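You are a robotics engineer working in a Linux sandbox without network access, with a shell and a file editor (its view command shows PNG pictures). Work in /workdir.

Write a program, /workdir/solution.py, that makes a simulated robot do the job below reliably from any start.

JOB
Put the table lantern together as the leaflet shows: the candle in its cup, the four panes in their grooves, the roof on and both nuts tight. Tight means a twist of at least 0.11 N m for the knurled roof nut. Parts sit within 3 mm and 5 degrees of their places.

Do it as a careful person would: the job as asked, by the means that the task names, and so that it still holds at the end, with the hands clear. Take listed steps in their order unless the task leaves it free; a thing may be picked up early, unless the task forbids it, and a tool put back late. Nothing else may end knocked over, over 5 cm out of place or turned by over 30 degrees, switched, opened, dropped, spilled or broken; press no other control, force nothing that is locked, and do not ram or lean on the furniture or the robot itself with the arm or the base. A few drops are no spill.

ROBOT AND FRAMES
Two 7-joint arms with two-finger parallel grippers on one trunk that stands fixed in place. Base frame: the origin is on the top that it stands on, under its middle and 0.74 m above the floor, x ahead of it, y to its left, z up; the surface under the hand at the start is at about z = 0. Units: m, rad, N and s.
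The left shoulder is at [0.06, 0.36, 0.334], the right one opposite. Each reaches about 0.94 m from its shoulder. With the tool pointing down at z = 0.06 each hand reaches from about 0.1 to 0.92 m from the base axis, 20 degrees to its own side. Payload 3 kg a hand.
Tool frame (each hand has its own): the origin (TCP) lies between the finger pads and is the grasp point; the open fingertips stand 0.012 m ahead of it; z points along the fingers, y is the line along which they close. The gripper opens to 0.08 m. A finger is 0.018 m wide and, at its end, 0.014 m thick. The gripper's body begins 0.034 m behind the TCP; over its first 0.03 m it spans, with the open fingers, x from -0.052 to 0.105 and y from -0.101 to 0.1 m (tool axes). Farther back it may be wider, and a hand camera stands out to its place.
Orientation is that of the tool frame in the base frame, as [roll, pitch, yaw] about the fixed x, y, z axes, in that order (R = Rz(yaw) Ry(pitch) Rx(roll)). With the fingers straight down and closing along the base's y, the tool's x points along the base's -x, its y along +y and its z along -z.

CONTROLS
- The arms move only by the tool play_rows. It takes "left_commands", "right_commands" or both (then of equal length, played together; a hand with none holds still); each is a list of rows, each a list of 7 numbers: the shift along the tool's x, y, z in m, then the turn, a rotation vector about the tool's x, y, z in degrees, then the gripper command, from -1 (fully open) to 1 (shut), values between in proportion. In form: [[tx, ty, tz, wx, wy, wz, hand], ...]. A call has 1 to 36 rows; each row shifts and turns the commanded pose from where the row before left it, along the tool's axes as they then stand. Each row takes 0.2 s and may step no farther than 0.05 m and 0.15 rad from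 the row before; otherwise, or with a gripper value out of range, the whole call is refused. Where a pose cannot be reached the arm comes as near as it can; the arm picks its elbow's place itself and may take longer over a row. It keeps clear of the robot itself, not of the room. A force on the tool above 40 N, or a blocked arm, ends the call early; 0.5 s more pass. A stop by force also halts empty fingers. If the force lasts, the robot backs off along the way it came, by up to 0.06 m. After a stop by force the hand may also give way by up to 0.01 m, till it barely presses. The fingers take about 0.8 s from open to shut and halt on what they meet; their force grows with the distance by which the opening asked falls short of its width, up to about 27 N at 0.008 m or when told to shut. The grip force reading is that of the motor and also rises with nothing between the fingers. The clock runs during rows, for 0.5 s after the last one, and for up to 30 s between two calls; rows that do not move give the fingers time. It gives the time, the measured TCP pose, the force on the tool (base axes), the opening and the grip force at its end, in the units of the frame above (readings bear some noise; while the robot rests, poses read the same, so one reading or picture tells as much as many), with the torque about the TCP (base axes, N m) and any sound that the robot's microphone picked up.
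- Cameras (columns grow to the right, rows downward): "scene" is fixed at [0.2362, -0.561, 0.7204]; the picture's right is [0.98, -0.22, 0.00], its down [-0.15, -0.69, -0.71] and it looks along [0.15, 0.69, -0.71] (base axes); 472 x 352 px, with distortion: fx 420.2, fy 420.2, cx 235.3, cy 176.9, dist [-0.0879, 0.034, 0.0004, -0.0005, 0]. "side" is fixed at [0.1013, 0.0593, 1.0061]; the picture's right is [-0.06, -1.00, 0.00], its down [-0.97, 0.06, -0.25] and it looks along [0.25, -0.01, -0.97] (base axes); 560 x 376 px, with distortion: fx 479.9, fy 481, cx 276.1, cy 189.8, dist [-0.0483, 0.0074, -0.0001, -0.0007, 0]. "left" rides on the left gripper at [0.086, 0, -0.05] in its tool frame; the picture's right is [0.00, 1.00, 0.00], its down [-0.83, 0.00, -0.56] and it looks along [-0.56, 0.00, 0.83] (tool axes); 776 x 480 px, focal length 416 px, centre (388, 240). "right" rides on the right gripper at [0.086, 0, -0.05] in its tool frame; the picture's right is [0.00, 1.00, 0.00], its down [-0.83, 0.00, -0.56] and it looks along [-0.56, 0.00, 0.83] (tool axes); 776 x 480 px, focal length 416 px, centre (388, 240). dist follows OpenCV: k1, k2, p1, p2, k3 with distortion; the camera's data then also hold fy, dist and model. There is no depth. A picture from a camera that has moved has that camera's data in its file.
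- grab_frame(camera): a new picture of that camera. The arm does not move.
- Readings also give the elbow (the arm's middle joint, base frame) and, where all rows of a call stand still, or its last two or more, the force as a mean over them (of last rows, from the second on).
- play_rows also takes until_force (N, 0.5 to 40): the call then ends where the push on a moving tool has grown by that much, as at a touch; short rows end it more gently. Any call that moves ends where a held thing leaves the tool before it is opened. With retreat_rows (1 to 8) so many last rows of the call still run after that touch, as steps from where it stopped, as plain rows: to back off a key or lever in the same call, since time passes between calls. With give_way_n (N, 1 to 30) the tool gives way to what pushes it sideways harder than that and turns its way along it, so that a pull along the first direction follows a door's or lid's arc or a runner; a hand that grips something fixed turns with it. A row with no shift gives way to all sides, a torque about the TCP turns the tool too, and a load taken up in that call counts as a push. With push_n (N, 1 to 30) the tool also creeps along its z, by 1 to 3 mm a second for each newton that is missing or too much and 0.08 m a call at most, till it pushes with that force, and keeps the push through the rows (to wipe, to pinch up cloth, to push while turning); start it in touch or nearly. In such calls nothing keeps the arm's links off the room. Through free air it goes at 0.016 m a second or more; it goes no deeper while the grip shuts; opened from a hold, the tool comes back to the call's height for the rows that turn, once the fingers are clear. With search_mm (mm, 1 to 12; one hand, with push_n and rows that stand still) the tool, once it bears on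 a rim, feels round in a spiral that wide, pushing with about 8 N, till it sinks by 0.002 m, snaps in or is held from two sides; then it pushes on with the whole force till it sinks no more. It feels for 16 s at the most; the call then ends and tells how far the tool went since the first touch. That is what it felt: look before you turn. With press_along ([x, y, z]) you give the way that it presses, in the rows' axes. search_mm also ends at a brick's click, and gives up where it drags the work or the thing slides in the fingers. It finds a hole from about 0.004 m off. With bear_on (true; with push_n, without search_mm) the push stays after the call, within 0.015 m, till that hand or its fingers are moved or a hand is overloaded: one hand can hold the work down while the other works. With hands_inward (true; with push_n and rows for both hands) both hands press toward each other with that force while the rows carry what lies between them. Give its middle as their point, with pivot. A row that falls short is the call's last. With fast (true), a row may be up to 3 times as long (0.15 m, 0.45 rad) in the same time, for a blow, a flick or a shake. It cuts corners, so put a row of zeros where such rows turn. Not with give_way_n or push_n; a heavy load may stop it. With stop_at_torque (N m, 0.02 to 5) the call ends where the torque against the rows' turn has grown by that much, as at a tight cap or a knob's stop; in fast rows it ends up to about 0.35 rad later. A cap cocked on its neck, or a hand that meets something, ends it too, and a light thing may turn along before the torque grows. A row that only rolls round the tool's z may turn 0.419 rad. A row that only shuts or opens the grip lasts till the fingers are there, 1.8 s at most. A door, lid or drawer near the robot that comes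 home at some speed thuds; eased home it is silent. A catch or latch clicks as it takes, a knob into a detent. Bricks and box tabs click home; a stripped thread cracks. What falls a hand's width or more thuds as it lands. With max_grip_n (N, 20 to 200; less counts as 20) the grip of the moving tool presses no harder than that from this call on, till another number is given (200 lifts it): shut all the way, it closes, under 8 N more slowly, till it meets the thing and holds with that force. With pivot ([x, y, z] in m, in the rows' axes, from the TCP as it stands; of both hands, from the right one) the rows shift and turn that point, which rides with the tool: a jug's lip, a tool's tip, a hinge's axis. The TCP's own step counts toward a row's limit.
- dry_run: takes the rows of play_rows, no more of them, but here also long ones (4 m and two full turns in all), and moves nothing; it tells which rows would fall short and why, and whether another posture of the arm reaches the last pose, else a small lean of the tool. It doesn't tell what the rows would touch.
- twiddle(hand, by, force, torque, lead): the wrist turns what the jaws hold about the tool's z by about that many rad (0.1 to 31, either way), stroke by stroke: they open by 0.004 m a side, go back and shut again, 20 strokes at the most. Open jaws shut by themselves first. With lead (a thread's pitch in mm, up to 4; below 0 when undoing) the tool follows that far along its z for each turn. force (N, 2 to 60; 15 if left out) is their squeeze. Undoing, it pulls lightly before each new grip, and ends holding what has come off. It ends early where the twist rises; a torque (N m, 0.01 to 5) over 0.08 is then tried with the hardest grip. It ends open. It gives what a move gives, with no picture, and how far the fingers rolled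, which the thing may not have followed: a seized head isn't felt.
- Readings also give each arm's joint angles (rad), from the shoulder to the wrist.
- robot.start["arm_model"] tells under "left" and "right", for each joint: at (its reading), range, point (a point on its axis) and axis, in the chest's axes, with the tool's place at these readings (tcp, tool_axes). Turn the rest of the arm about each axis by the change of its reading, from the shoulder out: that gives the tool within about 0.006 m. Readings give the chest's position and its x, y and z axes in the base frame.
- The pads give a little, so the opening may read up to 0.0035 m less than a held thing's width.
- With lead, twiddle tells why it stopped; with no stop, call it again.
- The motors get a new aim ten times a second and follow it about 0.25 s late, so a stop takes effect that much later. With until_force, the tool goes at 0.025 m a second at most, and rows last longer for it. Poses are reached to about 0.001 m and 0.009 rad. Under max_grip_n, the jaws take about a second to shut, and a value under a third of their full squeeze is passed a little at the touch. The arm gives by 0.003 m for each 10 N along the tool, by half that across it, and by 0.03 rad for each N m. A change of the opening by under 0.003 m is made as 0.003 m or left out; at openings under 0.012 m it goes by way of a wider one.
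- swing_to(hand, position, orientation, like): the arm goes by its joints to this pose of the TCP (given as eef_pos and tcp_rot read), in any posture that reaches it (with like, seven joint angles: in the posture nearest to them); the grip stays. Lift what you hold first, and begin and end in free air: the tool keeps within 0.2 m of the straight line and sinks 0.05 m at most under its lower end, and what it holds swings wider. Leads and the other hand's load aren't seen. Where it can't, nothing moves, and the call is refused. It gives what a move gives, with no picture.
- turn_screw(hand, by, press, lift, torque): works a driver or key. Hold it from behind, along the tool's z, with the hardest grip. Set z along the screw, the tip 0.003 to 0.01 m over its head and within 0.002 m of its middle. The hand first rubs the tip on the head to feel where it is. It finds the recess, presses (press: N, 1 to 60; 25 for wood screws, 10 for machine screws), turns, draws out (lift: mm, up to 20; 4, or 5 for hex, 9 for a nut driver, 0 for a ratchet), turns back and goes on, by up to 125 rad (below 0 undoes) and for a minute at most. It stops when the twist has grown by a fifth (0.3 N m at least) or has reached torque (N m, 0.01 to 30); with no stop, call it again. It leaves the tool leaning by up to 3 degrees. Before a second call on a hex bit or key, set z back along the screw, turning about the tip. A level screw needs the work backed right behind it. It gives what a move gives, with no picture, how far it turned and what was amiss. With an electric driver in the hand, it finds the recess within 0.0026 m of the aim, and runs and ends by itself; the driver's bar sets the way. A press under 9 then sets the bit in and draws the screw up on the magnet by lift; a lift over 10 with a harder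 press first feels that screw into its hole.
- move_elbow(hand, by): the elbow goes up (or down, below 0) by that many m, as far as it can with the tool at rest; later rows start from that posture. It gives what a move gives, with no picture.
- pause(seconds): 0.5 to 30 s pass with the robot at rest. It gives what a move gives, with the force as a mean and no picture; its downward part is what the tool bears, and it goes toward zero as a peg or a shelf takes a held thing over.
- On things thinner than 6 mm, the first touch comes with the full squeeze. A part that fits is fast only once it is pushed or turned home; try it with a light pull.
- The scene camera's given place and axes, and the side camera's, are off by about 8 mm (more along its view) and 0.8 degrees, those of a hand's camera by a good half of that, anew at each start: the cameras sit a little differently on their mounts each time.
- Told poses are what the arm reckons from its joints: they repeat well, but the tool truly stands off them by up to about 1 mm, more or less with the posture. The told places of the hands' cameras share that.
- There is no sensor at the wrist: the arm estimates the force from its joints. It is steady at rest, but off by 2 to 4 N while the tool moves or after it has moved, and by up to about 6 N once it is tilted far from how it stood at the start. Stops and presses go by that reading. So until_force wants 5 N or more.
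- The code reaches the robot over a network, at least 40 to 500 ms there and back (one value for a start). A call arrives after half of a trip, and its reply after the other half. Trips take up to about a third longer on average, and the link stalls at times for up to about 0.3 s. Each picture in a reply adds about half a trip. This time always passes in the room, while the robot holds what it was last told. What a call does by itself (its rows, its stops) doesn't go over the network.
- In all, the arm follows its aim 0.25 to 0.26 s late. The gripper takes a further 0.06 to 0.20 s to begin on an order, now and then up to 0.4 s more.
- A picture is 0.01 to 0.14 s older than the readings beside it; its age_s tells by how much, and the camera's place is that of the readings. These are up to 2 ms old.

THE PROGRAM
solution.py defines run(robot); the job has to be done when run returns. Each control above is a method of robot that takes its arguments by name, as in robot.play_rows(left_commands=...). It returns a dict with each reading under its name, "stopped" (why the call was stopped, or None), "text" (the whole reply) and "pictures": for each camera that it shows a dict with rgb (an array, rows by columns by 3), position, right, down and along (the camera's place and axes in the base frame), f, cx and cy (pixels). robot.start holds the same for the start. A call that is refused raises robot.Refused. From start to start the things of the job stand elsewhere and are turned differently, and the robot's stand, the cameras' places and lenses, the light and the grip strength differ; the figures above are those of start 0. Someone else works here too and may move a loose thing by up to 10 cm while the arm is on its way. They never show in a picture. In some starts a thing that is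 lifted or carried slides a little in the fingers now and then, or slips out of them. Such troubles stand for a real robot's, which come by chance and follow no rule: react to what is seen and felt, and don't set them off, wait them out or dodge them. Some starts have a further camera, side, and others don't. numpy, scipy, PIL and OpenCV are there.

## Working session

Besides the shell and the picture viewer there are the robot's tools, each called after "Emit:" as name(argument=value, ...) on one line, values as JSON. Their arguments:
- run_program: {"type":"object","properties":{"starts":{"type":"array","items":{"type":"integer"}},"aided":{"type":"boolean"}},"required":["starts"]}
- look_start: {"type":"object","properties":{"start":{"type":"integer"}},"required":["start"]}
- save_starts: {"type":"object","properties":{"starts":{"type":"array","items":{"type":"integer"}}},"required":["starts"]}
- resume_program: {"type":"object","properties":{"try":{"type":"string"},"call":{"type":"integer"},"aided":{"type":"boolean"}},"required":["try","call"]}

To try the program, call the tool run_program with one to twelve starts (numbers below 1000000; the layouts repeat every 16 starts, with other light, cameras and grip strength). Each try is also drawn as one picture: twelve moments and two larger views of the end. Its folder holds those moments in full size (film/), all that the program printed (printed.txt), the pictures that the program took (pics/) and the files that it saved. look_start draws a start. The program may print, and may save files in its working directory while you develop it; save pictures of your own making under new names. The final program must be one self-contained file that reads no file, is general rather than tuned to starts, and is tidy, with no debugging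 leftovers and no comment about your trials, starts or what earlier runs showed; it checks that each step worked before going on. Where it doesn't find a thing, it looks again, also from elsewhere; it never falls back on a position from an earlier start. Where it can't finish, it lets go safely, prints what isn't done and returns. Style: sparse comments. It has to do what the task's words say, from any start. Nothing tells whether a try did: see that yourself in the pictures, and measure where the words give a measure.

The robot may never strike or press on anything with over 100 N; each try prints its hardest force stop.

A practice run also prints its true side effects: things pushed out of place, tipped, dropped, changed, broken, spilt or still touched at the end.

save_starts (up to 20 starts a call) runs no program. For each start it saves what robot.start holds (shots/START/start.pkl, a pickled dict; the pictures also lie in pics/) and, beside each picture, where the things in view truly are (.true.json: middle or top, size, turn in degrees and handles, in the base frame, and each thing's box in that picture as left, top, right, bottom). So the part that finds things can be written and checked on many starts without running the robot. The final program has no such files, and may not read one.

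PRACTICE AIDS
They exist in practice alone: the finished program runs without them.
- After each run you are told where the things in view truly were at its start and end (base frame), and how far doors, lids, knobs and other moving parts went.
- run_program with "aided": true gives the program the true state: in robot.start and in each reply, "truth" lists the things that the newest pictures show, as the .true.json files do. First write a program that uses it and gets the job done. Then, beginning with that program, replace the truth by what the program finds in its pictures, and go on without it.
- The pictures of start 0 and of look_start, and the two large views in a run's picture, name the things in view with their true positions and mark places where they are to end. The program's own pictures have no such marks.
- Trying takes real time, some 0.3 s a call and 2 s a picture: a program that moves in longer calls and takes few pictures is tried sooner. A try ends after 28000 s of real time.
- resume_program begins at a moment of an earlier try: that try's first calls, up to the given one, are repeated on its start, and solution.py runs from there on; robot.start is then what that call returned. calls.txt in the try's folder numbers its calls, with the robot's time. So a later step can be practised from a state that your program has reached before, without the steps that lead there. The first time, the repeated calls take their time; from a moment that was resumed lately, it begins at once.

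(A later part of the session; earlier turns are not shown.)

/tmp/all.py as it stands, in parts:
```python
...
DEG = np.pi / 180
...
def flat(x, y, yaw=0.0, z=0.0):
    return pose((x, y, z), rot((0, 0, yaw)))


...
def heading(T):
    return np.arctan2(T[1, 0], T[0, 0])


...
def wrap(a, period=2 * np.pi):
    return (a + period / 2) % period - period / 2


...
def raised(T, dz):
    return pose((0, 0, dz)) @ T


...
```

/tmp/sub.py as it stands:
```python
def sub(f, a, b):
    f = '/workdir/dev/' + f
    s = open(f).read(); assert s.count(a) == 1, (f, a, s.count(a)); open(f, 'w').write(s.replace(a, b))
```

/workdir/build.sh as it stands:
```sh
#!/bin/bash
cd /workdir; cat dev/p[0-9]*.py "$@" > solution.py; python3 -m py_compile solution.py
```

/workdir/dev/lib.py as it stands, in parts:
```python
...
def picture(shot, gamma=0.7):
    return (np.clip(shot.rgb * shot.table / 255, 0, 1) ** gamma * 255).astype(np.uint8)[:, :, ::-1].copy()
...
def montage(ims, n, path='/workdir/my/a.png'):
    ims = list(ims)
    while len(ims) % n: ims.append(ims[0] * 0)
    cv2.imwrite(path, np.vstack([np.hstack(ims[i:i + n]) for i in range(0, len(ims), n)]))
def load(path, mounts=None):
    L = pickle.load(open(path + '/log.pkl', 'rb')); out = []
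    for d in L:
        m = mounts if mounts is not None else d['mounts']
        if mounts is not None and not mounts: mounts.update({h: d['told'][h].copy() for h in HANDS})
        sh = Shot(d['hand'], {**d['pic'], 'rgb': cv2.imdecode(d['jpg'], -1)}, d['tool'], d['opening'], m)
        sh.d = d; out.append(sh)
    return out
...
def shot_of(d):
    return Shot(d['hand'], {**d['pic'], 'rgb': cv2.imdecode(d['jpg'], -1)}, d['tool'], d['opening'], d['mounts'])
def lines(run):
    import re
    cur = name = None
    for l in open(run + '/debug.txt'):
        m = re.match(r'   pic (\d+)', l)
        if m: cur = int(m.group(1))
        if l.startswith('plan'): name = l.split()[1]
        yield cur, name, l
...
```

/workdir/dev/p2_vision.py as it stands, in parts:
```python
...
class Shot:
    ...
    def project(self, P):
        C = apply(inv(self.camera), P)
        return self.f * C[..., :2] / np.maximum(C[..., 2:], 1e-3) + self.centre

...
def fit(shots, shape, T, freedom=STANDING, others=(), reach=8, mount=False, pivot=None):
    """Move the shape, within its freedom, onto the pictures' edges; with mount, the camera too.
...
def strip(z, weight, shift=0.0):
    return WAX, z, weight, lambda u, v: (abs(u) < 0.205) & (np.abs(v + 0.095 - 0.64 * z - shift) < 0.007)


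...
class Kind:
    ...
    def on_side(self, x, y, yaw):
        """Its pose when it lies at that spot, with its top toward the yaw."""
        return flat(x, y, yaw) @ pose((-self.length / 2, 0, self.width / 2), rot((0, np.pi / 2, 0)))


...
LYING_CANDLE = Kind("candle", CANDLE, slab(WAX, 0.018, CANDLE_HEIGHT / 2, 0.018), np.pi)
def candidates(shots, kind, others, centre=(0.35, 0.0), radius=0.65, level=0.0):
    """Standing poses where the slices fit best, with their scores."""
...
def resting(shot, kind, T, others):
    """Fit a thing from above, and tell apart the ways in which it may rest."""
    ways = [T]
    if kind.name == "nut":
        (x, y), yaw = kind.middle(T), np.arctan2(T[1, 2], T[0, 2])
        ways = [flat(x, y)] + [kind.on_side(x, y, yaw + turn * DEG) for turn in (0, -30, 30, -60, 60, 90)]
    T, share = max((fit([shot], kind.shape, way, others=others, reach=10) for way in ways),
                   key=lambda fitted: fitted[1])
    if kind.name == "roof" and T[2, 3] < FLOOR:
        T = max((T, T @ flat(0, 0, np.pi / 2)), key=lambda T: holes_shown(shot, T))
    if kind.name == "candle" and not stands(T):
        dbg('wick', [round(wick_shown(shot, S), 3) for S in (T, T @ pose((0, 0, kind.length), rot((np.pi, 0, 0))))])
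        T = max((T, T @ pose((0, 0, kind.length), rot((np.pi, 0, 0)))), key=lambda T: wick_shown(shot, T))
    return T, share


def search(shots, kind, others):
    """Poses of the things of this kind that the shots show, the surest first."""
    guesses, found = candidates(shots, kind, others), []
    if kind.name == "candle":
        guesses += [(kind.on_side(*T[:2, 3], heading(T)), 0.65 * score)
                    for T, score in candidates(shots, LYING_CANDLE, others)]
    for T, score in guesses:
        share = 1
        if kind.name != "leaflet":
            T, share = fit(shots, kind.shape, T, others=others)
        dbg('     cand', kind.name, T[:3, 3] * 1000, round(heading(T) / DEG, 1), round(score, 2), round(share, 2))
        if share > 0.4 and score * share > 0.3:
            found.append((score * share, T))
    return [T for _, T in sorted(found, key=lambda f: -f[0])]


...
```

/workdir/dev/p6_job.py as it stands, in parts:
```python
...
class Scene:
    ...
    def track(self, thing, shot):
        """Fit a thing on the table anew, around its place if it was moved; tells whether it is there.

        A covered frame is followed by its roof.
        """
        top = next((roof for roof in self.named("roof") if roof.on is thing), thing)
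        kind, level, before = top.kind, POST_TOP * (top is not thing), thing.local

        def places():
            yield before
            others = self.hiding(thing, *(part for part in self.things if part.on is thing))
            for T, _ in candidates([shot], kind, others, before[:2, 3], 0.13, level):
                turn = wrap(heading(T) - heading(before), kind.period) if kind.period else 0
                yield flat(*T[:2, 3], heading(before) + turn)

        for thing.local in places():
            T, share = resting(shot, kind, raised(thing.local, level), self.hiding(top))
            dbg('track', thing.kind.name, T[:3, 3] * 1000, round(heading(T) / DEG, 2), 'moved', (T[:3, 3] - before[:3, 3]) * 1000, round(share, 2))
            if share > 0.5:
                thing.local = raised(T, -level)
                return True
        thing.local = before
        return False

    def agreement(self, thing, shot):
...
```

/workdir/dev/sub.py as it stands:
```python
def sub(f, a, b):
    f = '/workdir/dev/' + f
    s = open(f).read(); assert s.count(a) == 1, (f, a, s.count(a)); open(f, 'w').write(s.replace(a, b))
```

```bash
cd /workdir && cat dev/sum.py; python3 dev/sum.py runs/039_*; for r in runs/039_*; do echo $r; grep -E "TOPPLE|wick|SETBACK|track (candle|nut|roof)|found candle|cand candle|set down|^plan (candle|nut)|twists" $r/debug.txt | cut -c1-150; done | head -190
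```

```text
# one short line per part of a run
import re,sys
for run in sys.argv[1:]:
    print('==',run); line=''; strokes=0
    for l in open(run+'/debug.txt'):
        l=re.sub(r' +',' ',l.strip()).replace('[ ','[').replace(' ]',']')
        v=lambda k=0:[float(x) for x in re.findall(r'\[([^\]]*)\]',l)[k].split()]
        if l.startswith('calibrated'): line+=' cal %.2f'%float(re.search(r'] \S+ (\S+) ',l).group(1))
        if l.startswith('found'): line+=' '+l.split()[1][:3]
        if l.startswith('plan'):
            print(line); w=l.split(); line=f'{w[1]} {w[3][0]} {w[2]} f{w[-2]} L{w[-1]}:'
        if l.startswith('near frame'): line+=' nf(%.1f,%.1f;%s)'%(*v()[:2],l.split()[-1])
        elif l.startswith('near'): line+=' n(%.1f,%.1f;%s)'%(*v()[:2],l.split()[-1])
        if l.startswith('regard'): last=l
        if l.startswith('SLID'): line+=' SLID'+last.split(' ',2)[2]
        if l.startswith('short'): line+=' sh(%.1f,%.1f,%.1f)'%tuple(v())
        if l.startswith('verify'): line+=' v'+l.split()[-2]
        if l.startswith('track') and float(l.split()[-1])<0.7: line+=f' tr-{l.split()[1]}{l.split()[-1]}'
        if l.startswith('no reach'): line+='x'
        if l.startswith('turned'): strokes+=1
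        if l.startswith('twists'): line+=' tw%d(%.2f,%.1f)'%(strokes-6,max(v()),max(v(1))-min(v(1))); strokes=0
        if l.startswith(('SETBACK','GAVE','set down')): line+=' <'+l+'>'
    print(line)
== runs/039_start60
 cal 0.94 cal 0.93 lea rac roo can cup nut nut
cup r 2.0 f40 L0: n(-0.2,0.1;0.93) <SETBACK the right arm stopped: stopped in row 4 (right hand): the held thing left the tool; the commanded pose is now the measured one>
cup r 2.0 f40 L0: tr-cup0.2 <SETBACK the cup rests otherwise than expected>
cup r 2.0 f-25 L0: n(-0.3,0.8;0.96) nf(0.1,0.4;0.54) sh(0.3,0.4,-0.5) v0.69
candle r 0.65 f-105 L0: n(0.5,0.5;0.64) <SETBACK the candle has slipped out>
candle r 0.65 f-105 L0: tr-candle0.45 tr-candle0.31 tr-candle0.47 <SETBACK the candle isn't where it was> can
candle r 12.04 f50 L-45: n(-0.0,-0.1;0.56) SLID[0. -0. -3.] [0. 0. -0.] <set down [160. 140. 0.]> sh(0.0,0.1,-2.5)
candle r 0.65 f-5 L0: n(-0.3,0.0;0.92) nf(-0.4,0.2;0.79) sh(0.5,-0.3,-0.5) v0.98
pane l 1.35 f-89 L0: n(0.0,-0.3;1.0) nf(0.2,0.4;0.89) sh(0.2,-0.8,-0.2) v1.0
pane l 0.55 f-89 L0: n(0.4,-0.3;0.94) nf(0.4,0.5;0.9) sh(0.7,-0.9,0.2) v0.98
pane l 0.77 f-89 L0: n(0.3,-0.1;1.0) SLID[3.53 -0. -15.07] [-0. -1.6 0.] sh(-0.1,-0.4,1.6) <SETBACK the pane has slid in the fingers>
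pane l 0.78 f-89 L0: n(0.1,-0.3;1.0) nf(-0.0,0.3;0.81) sh(0.7,-0.6,-0.1) v0.97
pane l 3.16 f-89 L0: n(0.4,-0.4;0.98) nf(0.2,-0.4;0.74) sh(0.4,-0.8,0.2) v0.98
roof l 0.44 f-135 L0: n(1.2,0.3;0.64) nf(0.0,0.0;0.0) sh(-0.2,0.1,0.1) v0.93
nut r 2.44 f105 L0: n(0.7,-0.8;0.99) <SETBACK the nut has slipped out>
nut r 2.75 f78 L0: <SETBACK the nut rests otherwise than expected>
nut r 5.55 f-115 L10:xxxx n(-0.1,0.4;0.95) <SETBACK the right arm stopped: stopped (right hand): the held thing left the tool; the commanded pose is now the measured one>
nut l 5.58 f-115 L0: tr-nut0.14 <SETBACK the nut rests otherwise than expected>
nut l 4.36 f-90 L0:xxxxxxxxxxxxxxxxxxxxxxxxxxxxxxxxxxxxxxxx <SETBACK the left arm doesn't reach the nut this way>
nut r 4.99 f-85 L0:xxxxxxxxxxxxxxxxxxxxxxxxxxxxxxxxxxxxxxxx <SETBACK the right arm doesn't reach the nut this way>
nut r 6.21 f95 L-10: n(0.5,-0.3;0.96) nf(0.3,0.2;1.0) sh(0.5,0.1,0.5) v0.71 n(1.3,-0.5;0.9) tw25(0.25,0.3)
nut r 8.97 f47 L-45: n(-0.2,0.5;0.84) <set down [260. 100. 0.]> sh(-0.2,1.0,-0.5)
nut l 2.77 f-105 L0: <SETBACK the nut rests otherwise than expected>
nut l 1.98 f-105 L0: n(0.4,0.7;0.97) nf(1.3,0.9;1.0) sh(0.5,-0.8,0.7) v0.92 n(1.2,1.1;0.93) tw26(0.23,0.6)
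== runs/039_start61
 cal 0.94 cal 0.95 lea rac roo can cup nut nut
cup r 2.4 f135 L0: n(0.6,-0.2;0.98) SLID[-0. 0. -6.] [-0. 0. -0.] nf(-0.2,-0.0;0.81) sh(-0.1,0.3,-0.4) v0.61
candle r 0.38 f-25 L0: n(-0.3,0.4;0.79) <SETBACK the candle has slipped out>
candle r 0.38 f-25 L0: tr-candle0.13 tr-candle0.35 tr-candle0.46 <SETBACK the candle isn't where it was> can
candle r 11.23 f61 L-45: n(-1.4,-1.8;0.56) <set down [240. 100. 0.]> sh(-0.0,0.7,-2.7)
candle r 0.38 f150 L0: n(0.1,-0.1;0.52) nf(-0.6,0.1;0.79) sh(-0.1,0.1,-2.1) v0.94
pane l 1.35 f-99 L0: n(0.0,-0.1;0.94) nf(0.1,0.7;0.99) sh(0.1,-0.6,0.3) v0.93
pane l 0.55 f-99 L0: n(-0.0,0.0;0.97) nf(-0.1,0.5;0.95) sh(0.5,-0.1,-0.3) v0.98
pane l 0.63 f-99 L0: n(0.4,0.1;1.0) nf(0.1,0.1;0.9) sh(1.1,0.4,0.1) v0.91
pane l 0.81 f-99 L0: n(0.1,0.0;0.96) nf(0.3,-0.1;0.8) sh(0.8,-0.3,0.0) v0.95
roof l 0.2 f-29 L0: <SETBACK the roof rests otherwise than expected>
roof l 0.2 f-29 L0: n(-0.1,0.3;0.88) SLID[-1.46 -1.54 -1.33] [-1.32 1.43 3.61] nf(0.2,-0.4;0.98) sh(-0.2,0.4,0.3) v0.98
nut r 2.23 f95 L0: n(0.3,-0.8;0.96) SLID[0. 0. -9.5] [-0. 0. -0.] sh(0.5,0.6,-0.8) <SETBACK the nut has slid in the fingers>
nut r 1.43 f95 L0: n(0.5,-0.0;0.99) <SETBACK the nut has slipped out>
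nut r 1.74 f81 L0: <SETBACK the nut rests otherwise than expected>
nut r 1.95 f75 L0: <SETBACK the nut rests otherwise than expected>
nut r 7.97 f170 L20: n(0.8,0.2;0.98) nf(0.6,-0.2;0.93) sh(0.0,-0.3,0.3) v0.88 n(1.2,-0.7;0.78) tw25(0.41,0.4)
nut r 9.64 f62 L-45: n(0.1,0.3;0.82) <set down [260. 100. 0.]> sh(0.3,0.6,-0.1)
nut l 2.77 f-85 L0: <SETBACK the nut rests otherwise than expected>
nut l 1.99 f-85 L0: n(0.1,0.4;0.99) nf(0.1,0.7;0.88) sh(0.2,0.1,0.6) v0.92 n(0.2,0.4;0.9) tw26(0.36,0.6)
== runs/039_start62
 cal 0.95 cal 0.94 lea rac roo can cup nut nut
cup r 2.29 f140 L0: n(0.7,-0.4;0.85) nf(0.3,0.2;0.71) sh(0.1,0.4,-1.0) v0.71
candle r 0.35 f-135 L0: n(0.4,0.1;0.55) SLID[0. -0. -2.] [-0. 0. -0.] <SETBACK the candle has slipped out>
candle r 0.35 f-134 L0: tr-candle0.09 tr-candle0.36 tr-candle0.21 <SETBACK the candle isn't where it was> can
candle l 14.16 f104 L-45: n(0.9,-2.0;0.61) <set down [420. 140. 0.]> sh(0.3,-0.0,-2.6)
candle l 0.35 f-80 L0: n(0.4,0.4;0.56) SLID[0. 0. -1.5] [0. -0. -0.] nf(0.0,0.3;0.83) sh(0.4,-0.9,-1.7) v1.0
pane l 0.55 f-81 L0: n(0.8,-0.3;1.0) nf(0.3,0.1;1.0) sh(0.5,-0.7,0.3) v1.0
pane l 0.55 f-82 L0: n(-0.0,0.1;0.93) nf(-0.1,0.1;0.95) sh(0.6,-0.2,-0.0) v1.0
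pane l 0.59 f-81 L0: n(0.7,0.2;0.95) nf(0.3,0.2;0.84) sh(0.0,0.0,-0.0) v1.0
pane l 0.6 f-82 L0: n(0.3,0.2;0.97) nf(-0.1,0.1;0.73) sh(0.5,0.2,0.6) v1.0
roof r 1.81 f162 L0: <SETBACK the roof rests otherwise than expected>
roof r 1.01 f162 L0: n(0.5,-0.0;1.0) nf(0.0,0.0;1.0) sh(-0.1,0.1,-0.2) v0.99
nut r 2.53 f15 L0: n(-0.7,-0.3;0.95) <SETBACK the nut has slipped out>
nut l 2.22 f-127 L0: tr-nut0.43 <SETBACK the nut rests otherwise than expected>
nut l 2.64 f-90 L0: n(0.3,0.3;0.96) nf(1.3,0.1;1.0) sh(0.1,0.3,0.9) v0.78 n(1.3,0.2;0.97) tw25(0.22,0.4)
nut l 10.14 f104 L-45: <SETBACK the nut rests otherwise than expected>
nut l 1.42 f-125 L0: <SETBACK the nut rests otherwise than expected>
nut r 10.2 f106 L-45: n(0.3,0.1;0.79) <set down [260. 160. 0.]> sh(-0.3,0.4,-0.6)
nut r 3.16 f-105 L10: <SETBACK the nut rests otherwise than expected>
nut r 3.17 f-105 L10: n(0.5,0.4;0.97) nf(0.7,1.0;1.0) sh(0.2,0.1,0.2) v1.0 n(0.7,1.0;0.99) tw26(0.21,0.6)
== runs/039_start63
 cal 0.92 cal 0.93 lea rac roo can cup nut nut
cup l 3.44 f-115 L0: n(0.2,0.8;0.86) nf(-0.4,0.4;0.58) sh(0.5,-0.3,-0.3) v0.69
candle l 0.81 f-110 L0: n(-0.4,-0.6;0.52) SLID[0. 0. -2.5] [-0. -0. -0.] <SETBACK the candle has slipped out>
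candle l 0.36 f-142 L0: tr-candle0.19 tr-candle0.45 tr-candle0.28 <SETBACK the candle isn't where it was> can
candle l 0.35 f65 L0: tr-candle0.22 tr-candle0.18 tr-candle0.41 <SETBACK the candle isn't where it was> can
candle l 0.35 f65 L0: tr-candle0.33 tr-candle0.16 tr-candle0.42 <SETBACK the candle isn't where it was> can
candle l 0.35 f65 L0: tr-candle0.29 tr-candle0.18 tr-candle0.43 <SETBACK the candle isn't where it was> can
candle l 0.35 f65 L0: tr-candle0.31 tr-candle0.13 tr-candle0.42 <SETBACK the candle isn't where it was> can
candle l 0.35 f65 L0: tr-candle0.24 tr-candle0.2 tr-candle0.4 <SETBACK the candle isn't where it was> can
candle l 0.35 f65 L0: tr-candle0.33 tr-candle0.16 tr-candle0.46 <SETBACK the candle isn't where it was> can
candle l 11.03 f41 L-45: n(-0.1,-0.5;0.45) <set down [420. 140. 0.]> sh(0.2,0.1,-2.5)
candle l 0.35 f-160 L0: n(0.0,0.3;0.4) SLID[-0. 0. -3.] [-0. -0. -0.] nf(0.3,0.6;0.89) sh(0.3,-0.6,-2.9) v1.0
pane l 0.55 f-76 L0: n(-0.1,0.0;0.97) nf(0.1,0.5;1.0) sh(0.6,-0.1,0.3) v1.0
pane l 0.55 f-76 L0: n(0.2,-0.1;1.0) nf(0.0,0.1;0.92) sh(0.6,-0.3,0.4) v0.97
pane l 0.55 f-76 L0: n(0.3,-0.1;0.93) nf(-0.4,0.2;0.94) sh(0.6,-0.1,0.3) v0.93
pane l 0.57 f-76 L0: n(-0.0,-0.2;0.97) nf(0.1,0.5;0.8) sh(-0.7,0.0,-0.1) v0.97
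roof r 0.8 f84 L0: n(0.1,-0.5;0.99) nf(0.0,0.0;0.0) SLID[-0.23 0.09 -2.48] [0.33 -0.01 -4.48] sh(-0.0,-0.4,0.2) v1.0
nut r 1.49 f135 L0: n(1.0,-0.3;0.94) <SETBACK the nut has slipped out>
nut r 1.53 f135 L0: n(0.0,0.0;0.0) <SETBACK the nut isn't under the hand>
nut r 1.54 f-155 L0: tr-nut0.0 <SETBACK the nut rests otherwise than expected>
nut r 1.43 f15 L0: tr-nut0.5 <SETBACK the nut rests otherwise than expected>
nut r 1.42 f15 L0: n(-0.6,0.4;0.99) nf(0.2,0.8;1.0) sh(-0.4,0.0,1.3) v0.86 n(0.8,0.7;1.0) tw25(0.24,0.6)
nut r 8.98 f52 L-45: n(1.3,-0.1;0.89) <set down [260. 140. 0.]> sh(-0.3,0.6,0.1)
nut r 3.16 f-105 L10: <SETBACK the nut rests otherwise than expected>
nut r 3.18 f-105 L10: n(0.1,0.7;1.0) nf(1.2,1.1;1.0) sh(-0.6,-0.1,0.3) v1.0 n(0.5,1.4;0.96) tw26(0.32,0.6)
runs/039_start60
     cand candle [212.53  87.69   0.  ] 0.0 0.96 0.92
     cand candle [590.07 404.59  -0.  ] 0.0 0.68 0.32
     cand candle [545.67 395.34  -0.  ] -0.0 0.57 0.15
     cand candle [588.91 424.63  18.  ] -131.1 0.52 0.24
     cand candle [211.99  65.21  18.  ] 92.6 0.38 0.11
found candle [212.53  87.69   0.  ] 0.0
SETBACK the right arm stopped: stopped in row 4 (right hand): the held thing left the tool; the commanded pose is now the measured one
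SETBACK the cup rests otherwise than expected
plan candle 0.65 right [212.53  87.69  60.  ] -105 0
track candle [212.66  87.58   0.  ] -0.0 moved [ 0.13 -0.11 -0.  ] 0.87
TOPPLE candle 3.4728945091804424 [230.03 114.55  58.32] [-0.5  -0.58 -0.65]
SETBACK the candle has slipped out
plan candle 0.65 right [213.16  88.03  60.  ] -105 0
track candle [203.6   88.78   0.  ] -0.0 moved [-9.56  0.75  0.  ] 0.45
track candle [225.21 118.51   0.  ] 0.0 moved [12.06 30.49 -0.  ] 0.31
track candle [201.23  90.79  -0.  ] 0.0 moved [-11.93   2.77  -0.  ] 0.47
SETBACK the candle isn't where it was
     cand candle [228.09  89.86  -0.  ] 0.0 0.74 0.38
     cand candle [203.33  59.75  -0.  ] 0.0 0.7 0.29
     cand candle [626.93 416.24   0.  ] 0.0 0.58 0.35
     cand candle [546.03 395.39  -0.  ] 0.0 0.48 0.24
     cand candle [695.95 306.21  -0.  ] 0.0 0.43 0.4
     cand candle [187.03  65.67  18.  ] -130.1 0.63 0.84
     cand candle [606.17 408.62  18.  ] 121.0 0.46 0.24
     cand candle [686.79 316.59  18.  ] 7.5 0.25 0.2
     cand candle [ 696.65 -569.16   18.  ] -86.0 0.24 0.37
     cand candle [ 696.8  -574.56   18.  ] 161.0 0.24 0.3
found candle [187.03  65.67  18.  ] -130.1
plan candle 12.04 right [223.96 109.1   18.  ] 50 -45
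wick [np.float32(0.302), np.float32(0.078)]
track candle [187.35  65.93  18.  ] -130.2 moved [0.32 0.26 0.  ] 0.97
set down [160. 140.   0.]
plan candle 0.65 right [160. 140.  60.] -5 0
track candle [159.84 139.6   -0.  ] -180.0 moved [-0.16 -0.4  -0.  ] 0.9
SETBACK the pane has slid in the fingers
track roof [351.96 176.24   0.  ] 90.28 moved [-0.85 -0.93  0.  ] 1.0
plan nut 2.44 right [242.87 257.08  15.5 ] 105 0
track nut [242.13 257.11  -0.  ] -0.0 moved [-0.75  0.04 -0.  ] 1.0
TOPPLE nut 3.9035224301502196 [208.02 110.65  29.3 ] [-0.53 -0.71 -0.47]
SETBACK the nut has slipped out
plan nut 2.75 right [199.23  98.81  15.5 ] 78 0
track nut [199.75 106.49   9.8 ] -137.23 moved [0.52 7.68 9.8 ] 0.81
SETBACK the nut rests otherwise than expected
plan nut 5.55 right [ 56.72 125.34  16.8 ] -115 10
track nut [ 56.19 123.09  -0.  ] 0.0 moved [ 0.31 -0.43  0.  ] 0.85
SETBACK the right arm stopped: stopped (right hand): the held thing left the tool; the commanded pose is now the measured one
plan nut 5.58 left [ 56.09 123.49  15.5 ] -115 0
track nut [ 68.  128.    9.8] -79.01 moved [11.91  4.51  9.8 ] 0.14
track nut [ 75.75 111.83  -0.  ] 0.0 moved [ 19.65 -11.66   0.  ] 0.89
SETBACK the nut rests otherwise than expected
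plan nut 4.36 left [ 75.75 111.83  15.5 ] -90 0
track nut [ 75.51 111.7    0.  ] 0.0 moved [-0.24 -0.13  0.  ] 0.9
SETBACK the left arm doesn't reach the nut this way
plan nut 4.99 right [ 75.51 111.7   15.5 ] -85 0
track nut [ 76.03 111.86  -0.  ] 0.0 moved [ 0.52  0.17 -0.  ] 0.84
SETBACK the right arm doesn't reach the nut this way
plan nut 6.21 right [ 75.85 113.86  16.8 ] 95 -10
track nut [ 75.39 113.39  -0.  ] 0.0 moved [-0.64  1.53 -0.  ] 1.0
twists [ 0.1   0.03  0.25  0.1   0.11 -0.01] [19.  19.  19.  18.7 18.7 18.7 18.7 19.  19.  19.  19.  18.7]
plan nut 8.97 right [208.29 115.62  18.  ] 47 -45
track nut [201.35 105.36   9.8 ] 65.29 moved [ 1.6  -1.13 -0.  ] 0.93
set down [260. 100.   0.]
plan nut 2.77 left [260.  100.   15.5] -105 0
track nut [259.27  99.81  -0.  ] -0.0 moved [-0.73 -0.19 -0.  ] 0.9
SETBACK the nut rests otherwise than expected
plan nut 1.98 left [259.27  99.81  15.5 ] -105 0
track nut [258.96  99.59  -0.  ] 0.0 moved [-0.3  -0.22  0.  ] 1.0
twists [0.17 0.22 0.08 0.06 0.15 0.23] [18.7 18.4 18.4 19.  19.  19.  19.  18.7 18.7 18.4 18.4 19. ]
runs/039_start61
     cand candle [215.3   85.58  -0.  ] -0.0 0.96 0.87
     cand candle [677.61 366.66   0.  ] 0.0 0.36 0.2
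     cand candle [606.47 599.26   0.  ] 0.0 0.32 0.17
     cand candle [218.06  62.77  18.  ] 9.5 0.37 0.22
found candle [215.3   85.58  -0.  ] -0.0
plan candle 0.38 right [215.3   85.58  60.  ] -25 0
track candle [215.24  85.3   -0.  ] -0.0 moved [-0.06 -0.27 -0.  ] 0.98
TOPPLE candle 3.143914793606222 [222.65 120.8   59.44] [-0.37 -0.67 -0.65]
SETBACK the candle has slipped out
plan candle 0.38 right [214.97  85.73  60.  ] -25 0
track candle [217.15 107.77   0.  ] -0.0 moved [ 2.19 22.04  0.  ] 0.13
track candle [203.38 109.64   0.  ] -0.0 moved [-11.58  23.91  -0.  ] 0.35
track candle [220.38 139.71   0.  ] -0.0 moved [ 5.41 53.98 -0.  ] 0.46
SETBACK the candle isn't where it was
     cand candle [216.29  82.45  -0.  ] 0.0 0.73 0.35
     cand candle [235.68 120.24  -0.  ] -0.0 0.69 0.43
     cand candle [661.67 347.79  -0.  ] -0.0 0.58 0.25
     cand candle [ 657.81 -500.48   -0.  ] 0.0 0.33 0.31
     cand candle [-59.1   89.93   0.  ] 0.0 0.32 0.08
     cand candle [205.29  90.55  18.  ] -116.9 0.63 0.91
     cand candle [723.   381.53  18.  ] 126.5 0.52 0.21
     cand candle [ 690.81 -574.92   18.  ] 89.5 0.19 0.17
found candle [205.29  90.55  18.  ] -116.9
plan candle 11.23 right [233.12 140.3   18.  ] 61 -45
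wick [np.float32(0.489), np.float32(0.055)]
track candle [206.    90.61  18.  ] -119.35 moved [0.71 0.05 0.  ] 0.97
set down [240. 100.   0.]
plan candle 0.38 right [240. 100.  60.] 150 0
track candle [239.08 100.03  -0.  ] -90.0 moved [-0.92  0.03 -0.  ] 0.76
track roof [393.33 203.72  -0.  ] 110.77 moved [-0.12 -0.14 -0.  ] 0.99
SETBACK the roof rests otherwise than expected
track roof [393.25 203.59  -0.  ] 110.78 moved [-0.08 -0.13 -0.  ] 0.99
plan nut 2.23 right [247.14 247.85  15.5 ] 95 0
track nut [246.81 248.04  -0.  ] 0.0 moved [-0.33  0.19  0.  ] 1.0
SETBACK the nut has slid in the fingers
plan nut 1.43 right [247.16 247.24  15.5 ] 95 0
track nut [247.32 246.38  -0.  ] -0.0 moved [ 0.16 -0.86  0.  ] 1.0
TOPPLE nut 3.9109219324248876 [206.57 111.96  29.14] [-0.43 -0.78 -0.47]
SETBACK the nut has slipped out
plan nut 1.74 right [200.15  99.93  15.5 ] 81 0
track nut [207.17 107.09   0.  ] -0.0 moved [7.02 7.17 0.  ] 0.72
SETBACK the nut rests otherwise than expected
plan nut 1.95 right [207.17 107.09  15.5 ] 75 0
track nut [211.2  114.69   9.8 ] 62.27 moved [4.03 7.6  9.8 ] 0.93
SETBACK the nut rests otherwise than expected
plan nut 7.97 right [436.28 -31.52  18.1 ] 170 20
track nut [430.9  -30.75  -0.  ] 0.0 moved [-1.44  0.08 -0.  ] 1.0
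twists [0.19 0.06 0.02 0.41 0.29 0.01] [18.6 18.9 18.9 18.9 18.9 18.5 18.5 18.5 18.5 18.9 18.9 18.9]
plan nut 9.64 right [210.51 113.36  18.  ] 62 -45
track nut [211.56 114.88   9.8 ] 60.87 moved [0.36 0.19 0.  ] 0.89
set down [260. 100.   0.]
plan nut 2.77 left [260.  100.   15.5] -85 0
track nut [260.27 101.43  -0.  ] -0.0 moved [ 0.27  1.43 -0.  ] 1.0
SETBACK the nut rests otherwise than expected
plan nut 1.99 left [260.27 101.43  15.5 ] -85 0
track nut [260.45 101.52  -0.  ] 0.0 moved [ 0.18  0.09 -0.  ] 1.0
twists [0.16 0.36 0.15 0.05 0.12 0.29] [18.9 18.5 18.3 18.6 18.6 18.9 18.9 18.9 18.9 18.5 18.5 18.5]
runs/039_start62
     cand candle [452.38 100.84   0.  ] 0.0 0.9 0.74
     cand candle [655.83 312.99  -0.  ] 0.0 0.25 0.15
     cand candle [468.56  77.59  18.  ] 88.4 0.29 0.22
found candle [452.38 100.84   0.  ] 0.0
plan candle 0.35 right [452.38 100.84  60.  ] -135 0
track candle [452.34 100.9    0.  ] -0.0 moved [-0.04  0.06 -0.  ] 0.72
TOPPLE candle 5.182518421842526 [426.37 185.66  59.67] [ 0.22 -0.73 -0.64]
SETBACK the candle has slipped out
plan candle 0.35 right [440.53 139.61  60.  ] -134 0
track candle [439.   139.01   0.  ] 106.37 moved [-1.52 -0.6   0.  ] 0.09
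track candle [443.75 173.63   0.  ] 106.37 moved [ 3.22 34.02  0.  ] 0.36
track candle [433.2  208.15  -0.  ] 106.37 moved [-7.33 68.55 -0.  ] 0.21
SETBACK the candle isn't where it was
     cand candle [627.83 412.34   0.  ] -0.0 0.7 0.08
     cand candle [404.44 182.66  -0.  ] -0.0 0.7 0.26
     cand candle [417.85 146.32  -0.  ] -0.0 0.67 0.15
     cand candle [660.92 409.56  -0.  ] -0.0 0.64 0.14
     cand candle [ 649.26 -448.84    0.  ] 0.0 0.35 0.37
     cand candle [439.48 153.37  18.  ] -74.5 0.63 0.82
     cand candle [653.58 463.14  18.  ] 14.7 0.55 0.4
     cand candle [ 682.29 -544.36   18.  ] -89.1 0.25 0.41
     cand candle [ 682.3  -544.37   18.  ] -90.2 0.25 0.41
     cand candle [ 713.2  -556.45   18.  ] 91.9 0.25 0.66
found candle [439.48 153.37  18.  ] -74.5
plan candle 14.16 left [425.39 208.6   18.  ] 104 -45
wick [np.float32(0.046), np.float32(0.019)]
track candle [438.82 152.2   18.  ] -75.13 moved [-0.66 -1.16  0.  ] 0.93
set down [420. 140.   0.]
plan candle 0.35 left [420. 140.  60.] -80 0
track candle [419.71 139.9   -0.  ] -90.0 moved [-0.29 -0.1  -0.  ] 0.85
track roof [338.94 361.69   0.  ] 102.07 moved [-0.85  0.36 -0.  ] 0.98
SETBACK the roof rests otherwise than expected
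track roof [339.   361.52   0.  ] 102.09 moved [ 0.06 -0.17  0.  ] 0.99
plan nut 2.53 right [262.48 180.79  15.5 ] 15 0
track nut [262.87 180.71  -0.  ] 0.0 moved [ 0.38 -0.08 -0.  ] 1.0
TOPPLE nut 5.329299612642529 [413.69 171.54  29.21] [ 0.42 -0.77 -0.47]
SETBACK the nut has slipped out
plan nut 2.22 left [419.1  159.96  15.5 ] -127 0
track nut [421.18 179.     9.8 ] -61.94 moved [ 2.08 19.04  9.8 ] 0.43
track nut [434.79 168.32   9.8 ] 99.61 moved [15.69  8.36  9.8 ] 0.94
SETBACK the nut rests otherwise than expected
plan nut 2.64 left [271.95 130.6   15.5 ] -90 0
track nut [271.42 129.73  -0.  ] -0.0 moved [-0.54 -0.87 -0.  ] 0.9
twists [ 0.01 -0.06  0.22  0.12 -0.03 -0.02] [18.9 18.9 18.9 18.7 18.7 18.5 18.5 18.9 18.9 18.9 18.9 18.7]
plan nut 10.14 left [431.77 180.45  18.  ] 104 -45
track nut [432.64 174.94  -0.  ] 0.0 moved [-2.16  6.62 -9.8 ] 1.0
SETBACK the nut rests otherwise than expected
plan nut 1.42 left [432.64 174.94  15.5 ] -125 0
track nut [434.82 168.81   9.8 ] 105.6 moved [ 2.19 -6.13  9.8 ] 0.95
SETBACK the nut rests otherwise than expected
plan nut 10.2 right [431.3 180.8  18. ] 106 -45
track nut [435.12 170.26   9.8 ] 108.08 moved [ 0.3   1.45 -0.  ] 0.96
set down [260. 160.   0.]
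plan nut 3.16 right [260.52 161.93  16.8 ] -105 10
track nut [259.42 158.63  -0.  ] -0.0 moved [-0.58 -1.37 -0.  ] 1.0
SETBACK the nut rests otherwise than expected
plan nut 3.17 right [259.94 160.57  16.8 ] -105 10
track nut [259.17 158.7   -0.  ] 0.0 moved [-0.26  0.06 -0.  ] 1.0
twists [0.15 0.21 0.12 0.02 0.14 0.19] [18.9 18.5 18.5 18.9 18.9 19.1 19.1 18.9 18.9 18.5 18.5 18.9]
runs/039_start63
     cand candle [329.12 109.12  -0.  ] 0.0 0.9 0.86
     cand candle [592.78 405.4    0.  ] 0.0 0.58 0.03
```

```bash
cd /workdir/dev && cat > l34.py <<'E'
from lib import *
ims=[]
for run in sys.argv[1:]:
    L=pickle.load(open(run+'/log.pkl','rb'))
    last={}
    for i,d in enumerate(L):
        for t in d['truth'] or []:
            if t['name'].endswith('candle') and t['centre'][2]>0.055: last['candle']=t.get('tilt')
    print(run,last,[(t['name'][-3:],t.get('tilt')) for t in L[-1]['truth'] if t['name'].endswith('nut')], [(t['name'][-3:],t.get('tilt')) for t in L[-3]['truth'] if t['name'].endswith('nut')])
    prev=None
    for i,name,l in lines(run):
        if prev and l.startswith('track candle'):
            sh=shot_of(L[i]); t=[t for t in L[i]['truth'] if t['name'].endswith('candle')][0]
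            uv=sh.project(np.array(t['centre'])); im=cv2.getRectSubPix(picture(sh),(160,160),(float(uv[0]),float(uv[1])))
            ims.append(cv2.resize(im,None,fx=2.4,fy=2.4,interpolation=cv2.INTER_CUBIC)); print(prev.strip())
        prev=l if l.startswith('wick') else None
montage(ims,4)
E
python3 l34.py ../runs/039_*; grep -E "cand candle" ../runs/039_start63/debug.txt | awk '$NF>0.35' | cut -c1-100 | head -30
```

```text
../runs/039_start60 {'candle': 0} [('nut', 0), ('nut', 0)] [('nut', 0), ('nut', 0)]
wick [np.float32(0.302), np.float32(0.078)]
../runs/039_start61 {'candle': 0} [('nut', 0), ('nut', 0)] [('nut', 0), ('nut', 0)]
wick [np.float32(0.489), np.float32(0.055)]
../runs/039_start62 {'candle': 0} [('nut', 0), ('nut', 0)] [('nut', 0), ('nut', 0)]
wick [np.float32(0.046), np.float32(0.019)]
../runs/039_start63 {'candle': 0} [('nut', 0), ('nut', 0)] [('nut', 0), ('nut', 0)]
wick [np.float32(0.83), np.float32(0.022)]
     cand candle [329.12 109.12  -0.  ] 0.0 0.9 0.86
     cand candle [586.73 479.94  18.  ] -179.4 0.33 0.41
     cand candle [498.07 293.87  -0.  ] -0.0 0.78 0.83
     cand candle [469.66 267.84  -0.  ] -0.0 0.78 0.59
     cand candle [612.85 483.24  -0.  ] -0.0 0.54 0.39
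     cand candle [470.54 268.03  18.  ] -139.0 0.64 0.93
     cand candle [ 727.48 -388.94   18.  ] -28.2 0.17 0.71
     cand candle [467.26 265.56  -0.  ] 0.0 0.77 0.52
     cand candle [498.25 293.59  -0.  ] -0.0 0.77 0.89
     cand candle [470.51 267.66  18.  ] -138.9 0.63 0.83
     cand candle [498.29 293.56  -0.  ] 0.0 0.76 0.81
     cand candle [615.22 483.02  -0.  ] -0.0 0.58 0.42
     cand candle [470.67 267.54  18.  ] -138.8 0.63 0.83
     cand candle [474.33 271.3   -0.  ] -0.0 0.78 0.36
     cand candle [498.33 293.64  -0.  ] -0.0 0.76 0.81
     cand candle [606.52 486.71   0.  ] -0.0 0.53 0.5
     cand candle [470.58 267.75  18.  ] -139.0 0.63 0.83
     cand candle [622.29 460.74  18.  ] 75.2 0.44 0.47
     cand candle [498.37 294.01  -0.  ] 0.0 0.71 0.75
     cand candle [611.95 483.93  -0.  ] -0.0 0.55 0.44
     cand candle [471.12 267.58  18.  ] -138.5 0.63 0.83
     cand candle [627.22 463.5   18.  ] -107.3 0.46 0.41
     cand candle [ 748.29 -398.29   18.  ] -3.6 0.2 0.46
     cand candle [498.05 294.06  -0.  ] 0.0 0.76 0.75
     cand candle [470.32 268.17  18.  ] -139.0 0.63 0.83
     cand candle [628.87 459.72  18.  ] -110.8 0.45 0.45
     cand candle [ 748.24 -403.32   18.  ] -15.4 0.19 0.43
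     cand candle [471.56 270.02  -0.  ] -0.0 0.78 0.37
     cand candle [612.45 483.05  -0.  ] 0.0 0.58 0.41
     cand candle [470.64 267.65  18.  ] -138.3 0.61 0.86
```

View /workdir/my/a.png

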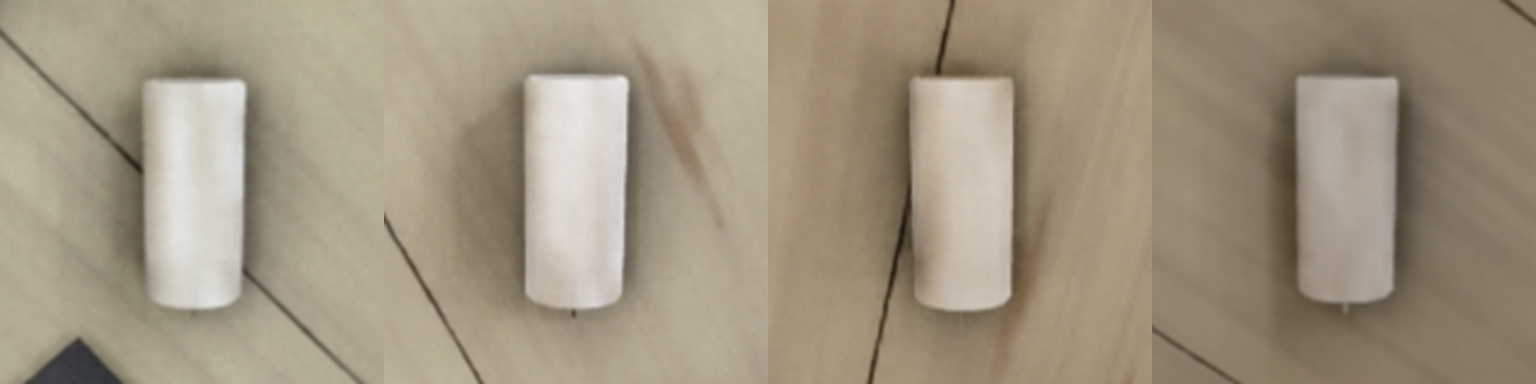

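```bash
cd /workdir/dev && python3 - <<'E'
from sub import sub
sub('p2_vision.py','''        ways = [flat(x, y)] + [kind.on_side(x, y, yaw + turn * DEG) for turn in (0, -30, 30, -60, 60, 90)]
    T, share = max((fit([shot], kind.shape, way, others=others, reach=10) for way in ways),
                   key=lambda fitted: fitted[1])
''','''        ways += [flat(x, y)] + [kind.on_side(x, y, yaw + turn * DEG) for turn in range(-60, 91, 30)]
    fits = [fit([shot], kind.shape, way, others=others, reach=10) for way in ways]
    T, share = max(fits, key=lambda fitted: fitted[1] + 0.08 * (fitted is fits[0]))
''')
sub('p2_vision.py','''def search(shots, kind, others):
    """Poses of the things of this kind that the shots show, the surest first."""
    guesses, found = candidates(shots, kind, others), []
    if kind.name == "candle":
        guesses += [(kind.on_side(*T[:2, 3], heading(T)), 0.65 * score)
                    for T, score in candidates(shots, LYING_CANDLE, others)]
    for T, score in guesses:
''','''def guesses(shots, kind, others, *where):
    """The candidates, and for a candle also those on its side."""
    lying = candidates(shots, LYING_CANDLE, others, *where) if kind.name == "candle" else []
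    return candidates(shots, kind, others, *where) + [
        (kind.on_side(*T[:2, 3], heading(T)), 0.65 * score) for T, score in lying]


def search(shots, kind, others):
    """Poses of the things of this kind that the shots show, the surest first."""
    found = []
    for T, score in guesses(shots, kind, others):
''')
sub('p6_job.py','''            for T, _ in candidates([shot], kind, others, before[:2, 3], 0.13, level):
                turn = wrap(heading(T) - heading(before), kind.period) if kind.period else 0
                yield flat(*T[:2, 3], heading(before) + turn)

        for thing.local in places():
''','''            for T, _ in guesses([shot], kind, others, before[:2, 3], 0.13, level):
                turn = heading(before) - heading(T)
                yield T @ flat(0, 0, turn - wrap(turn, kind.period)) if kind.period else T

        best, place = 0.5, before
        for thing.local in places():
''')
sub('p6_job.py','''            if share > 0.5:
                thing.local = raised(T, -level)
                return True
        thing.local = before
        return False
''','''            if share > best:
                best, place = share, raised(T, -level)
            if best > 0.7:
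                break
        thing.local = place
        return place is not before
''')
E
cd .. && ./build.sh dev/debug.py dev/t9.py
```

```text
(no output)
```

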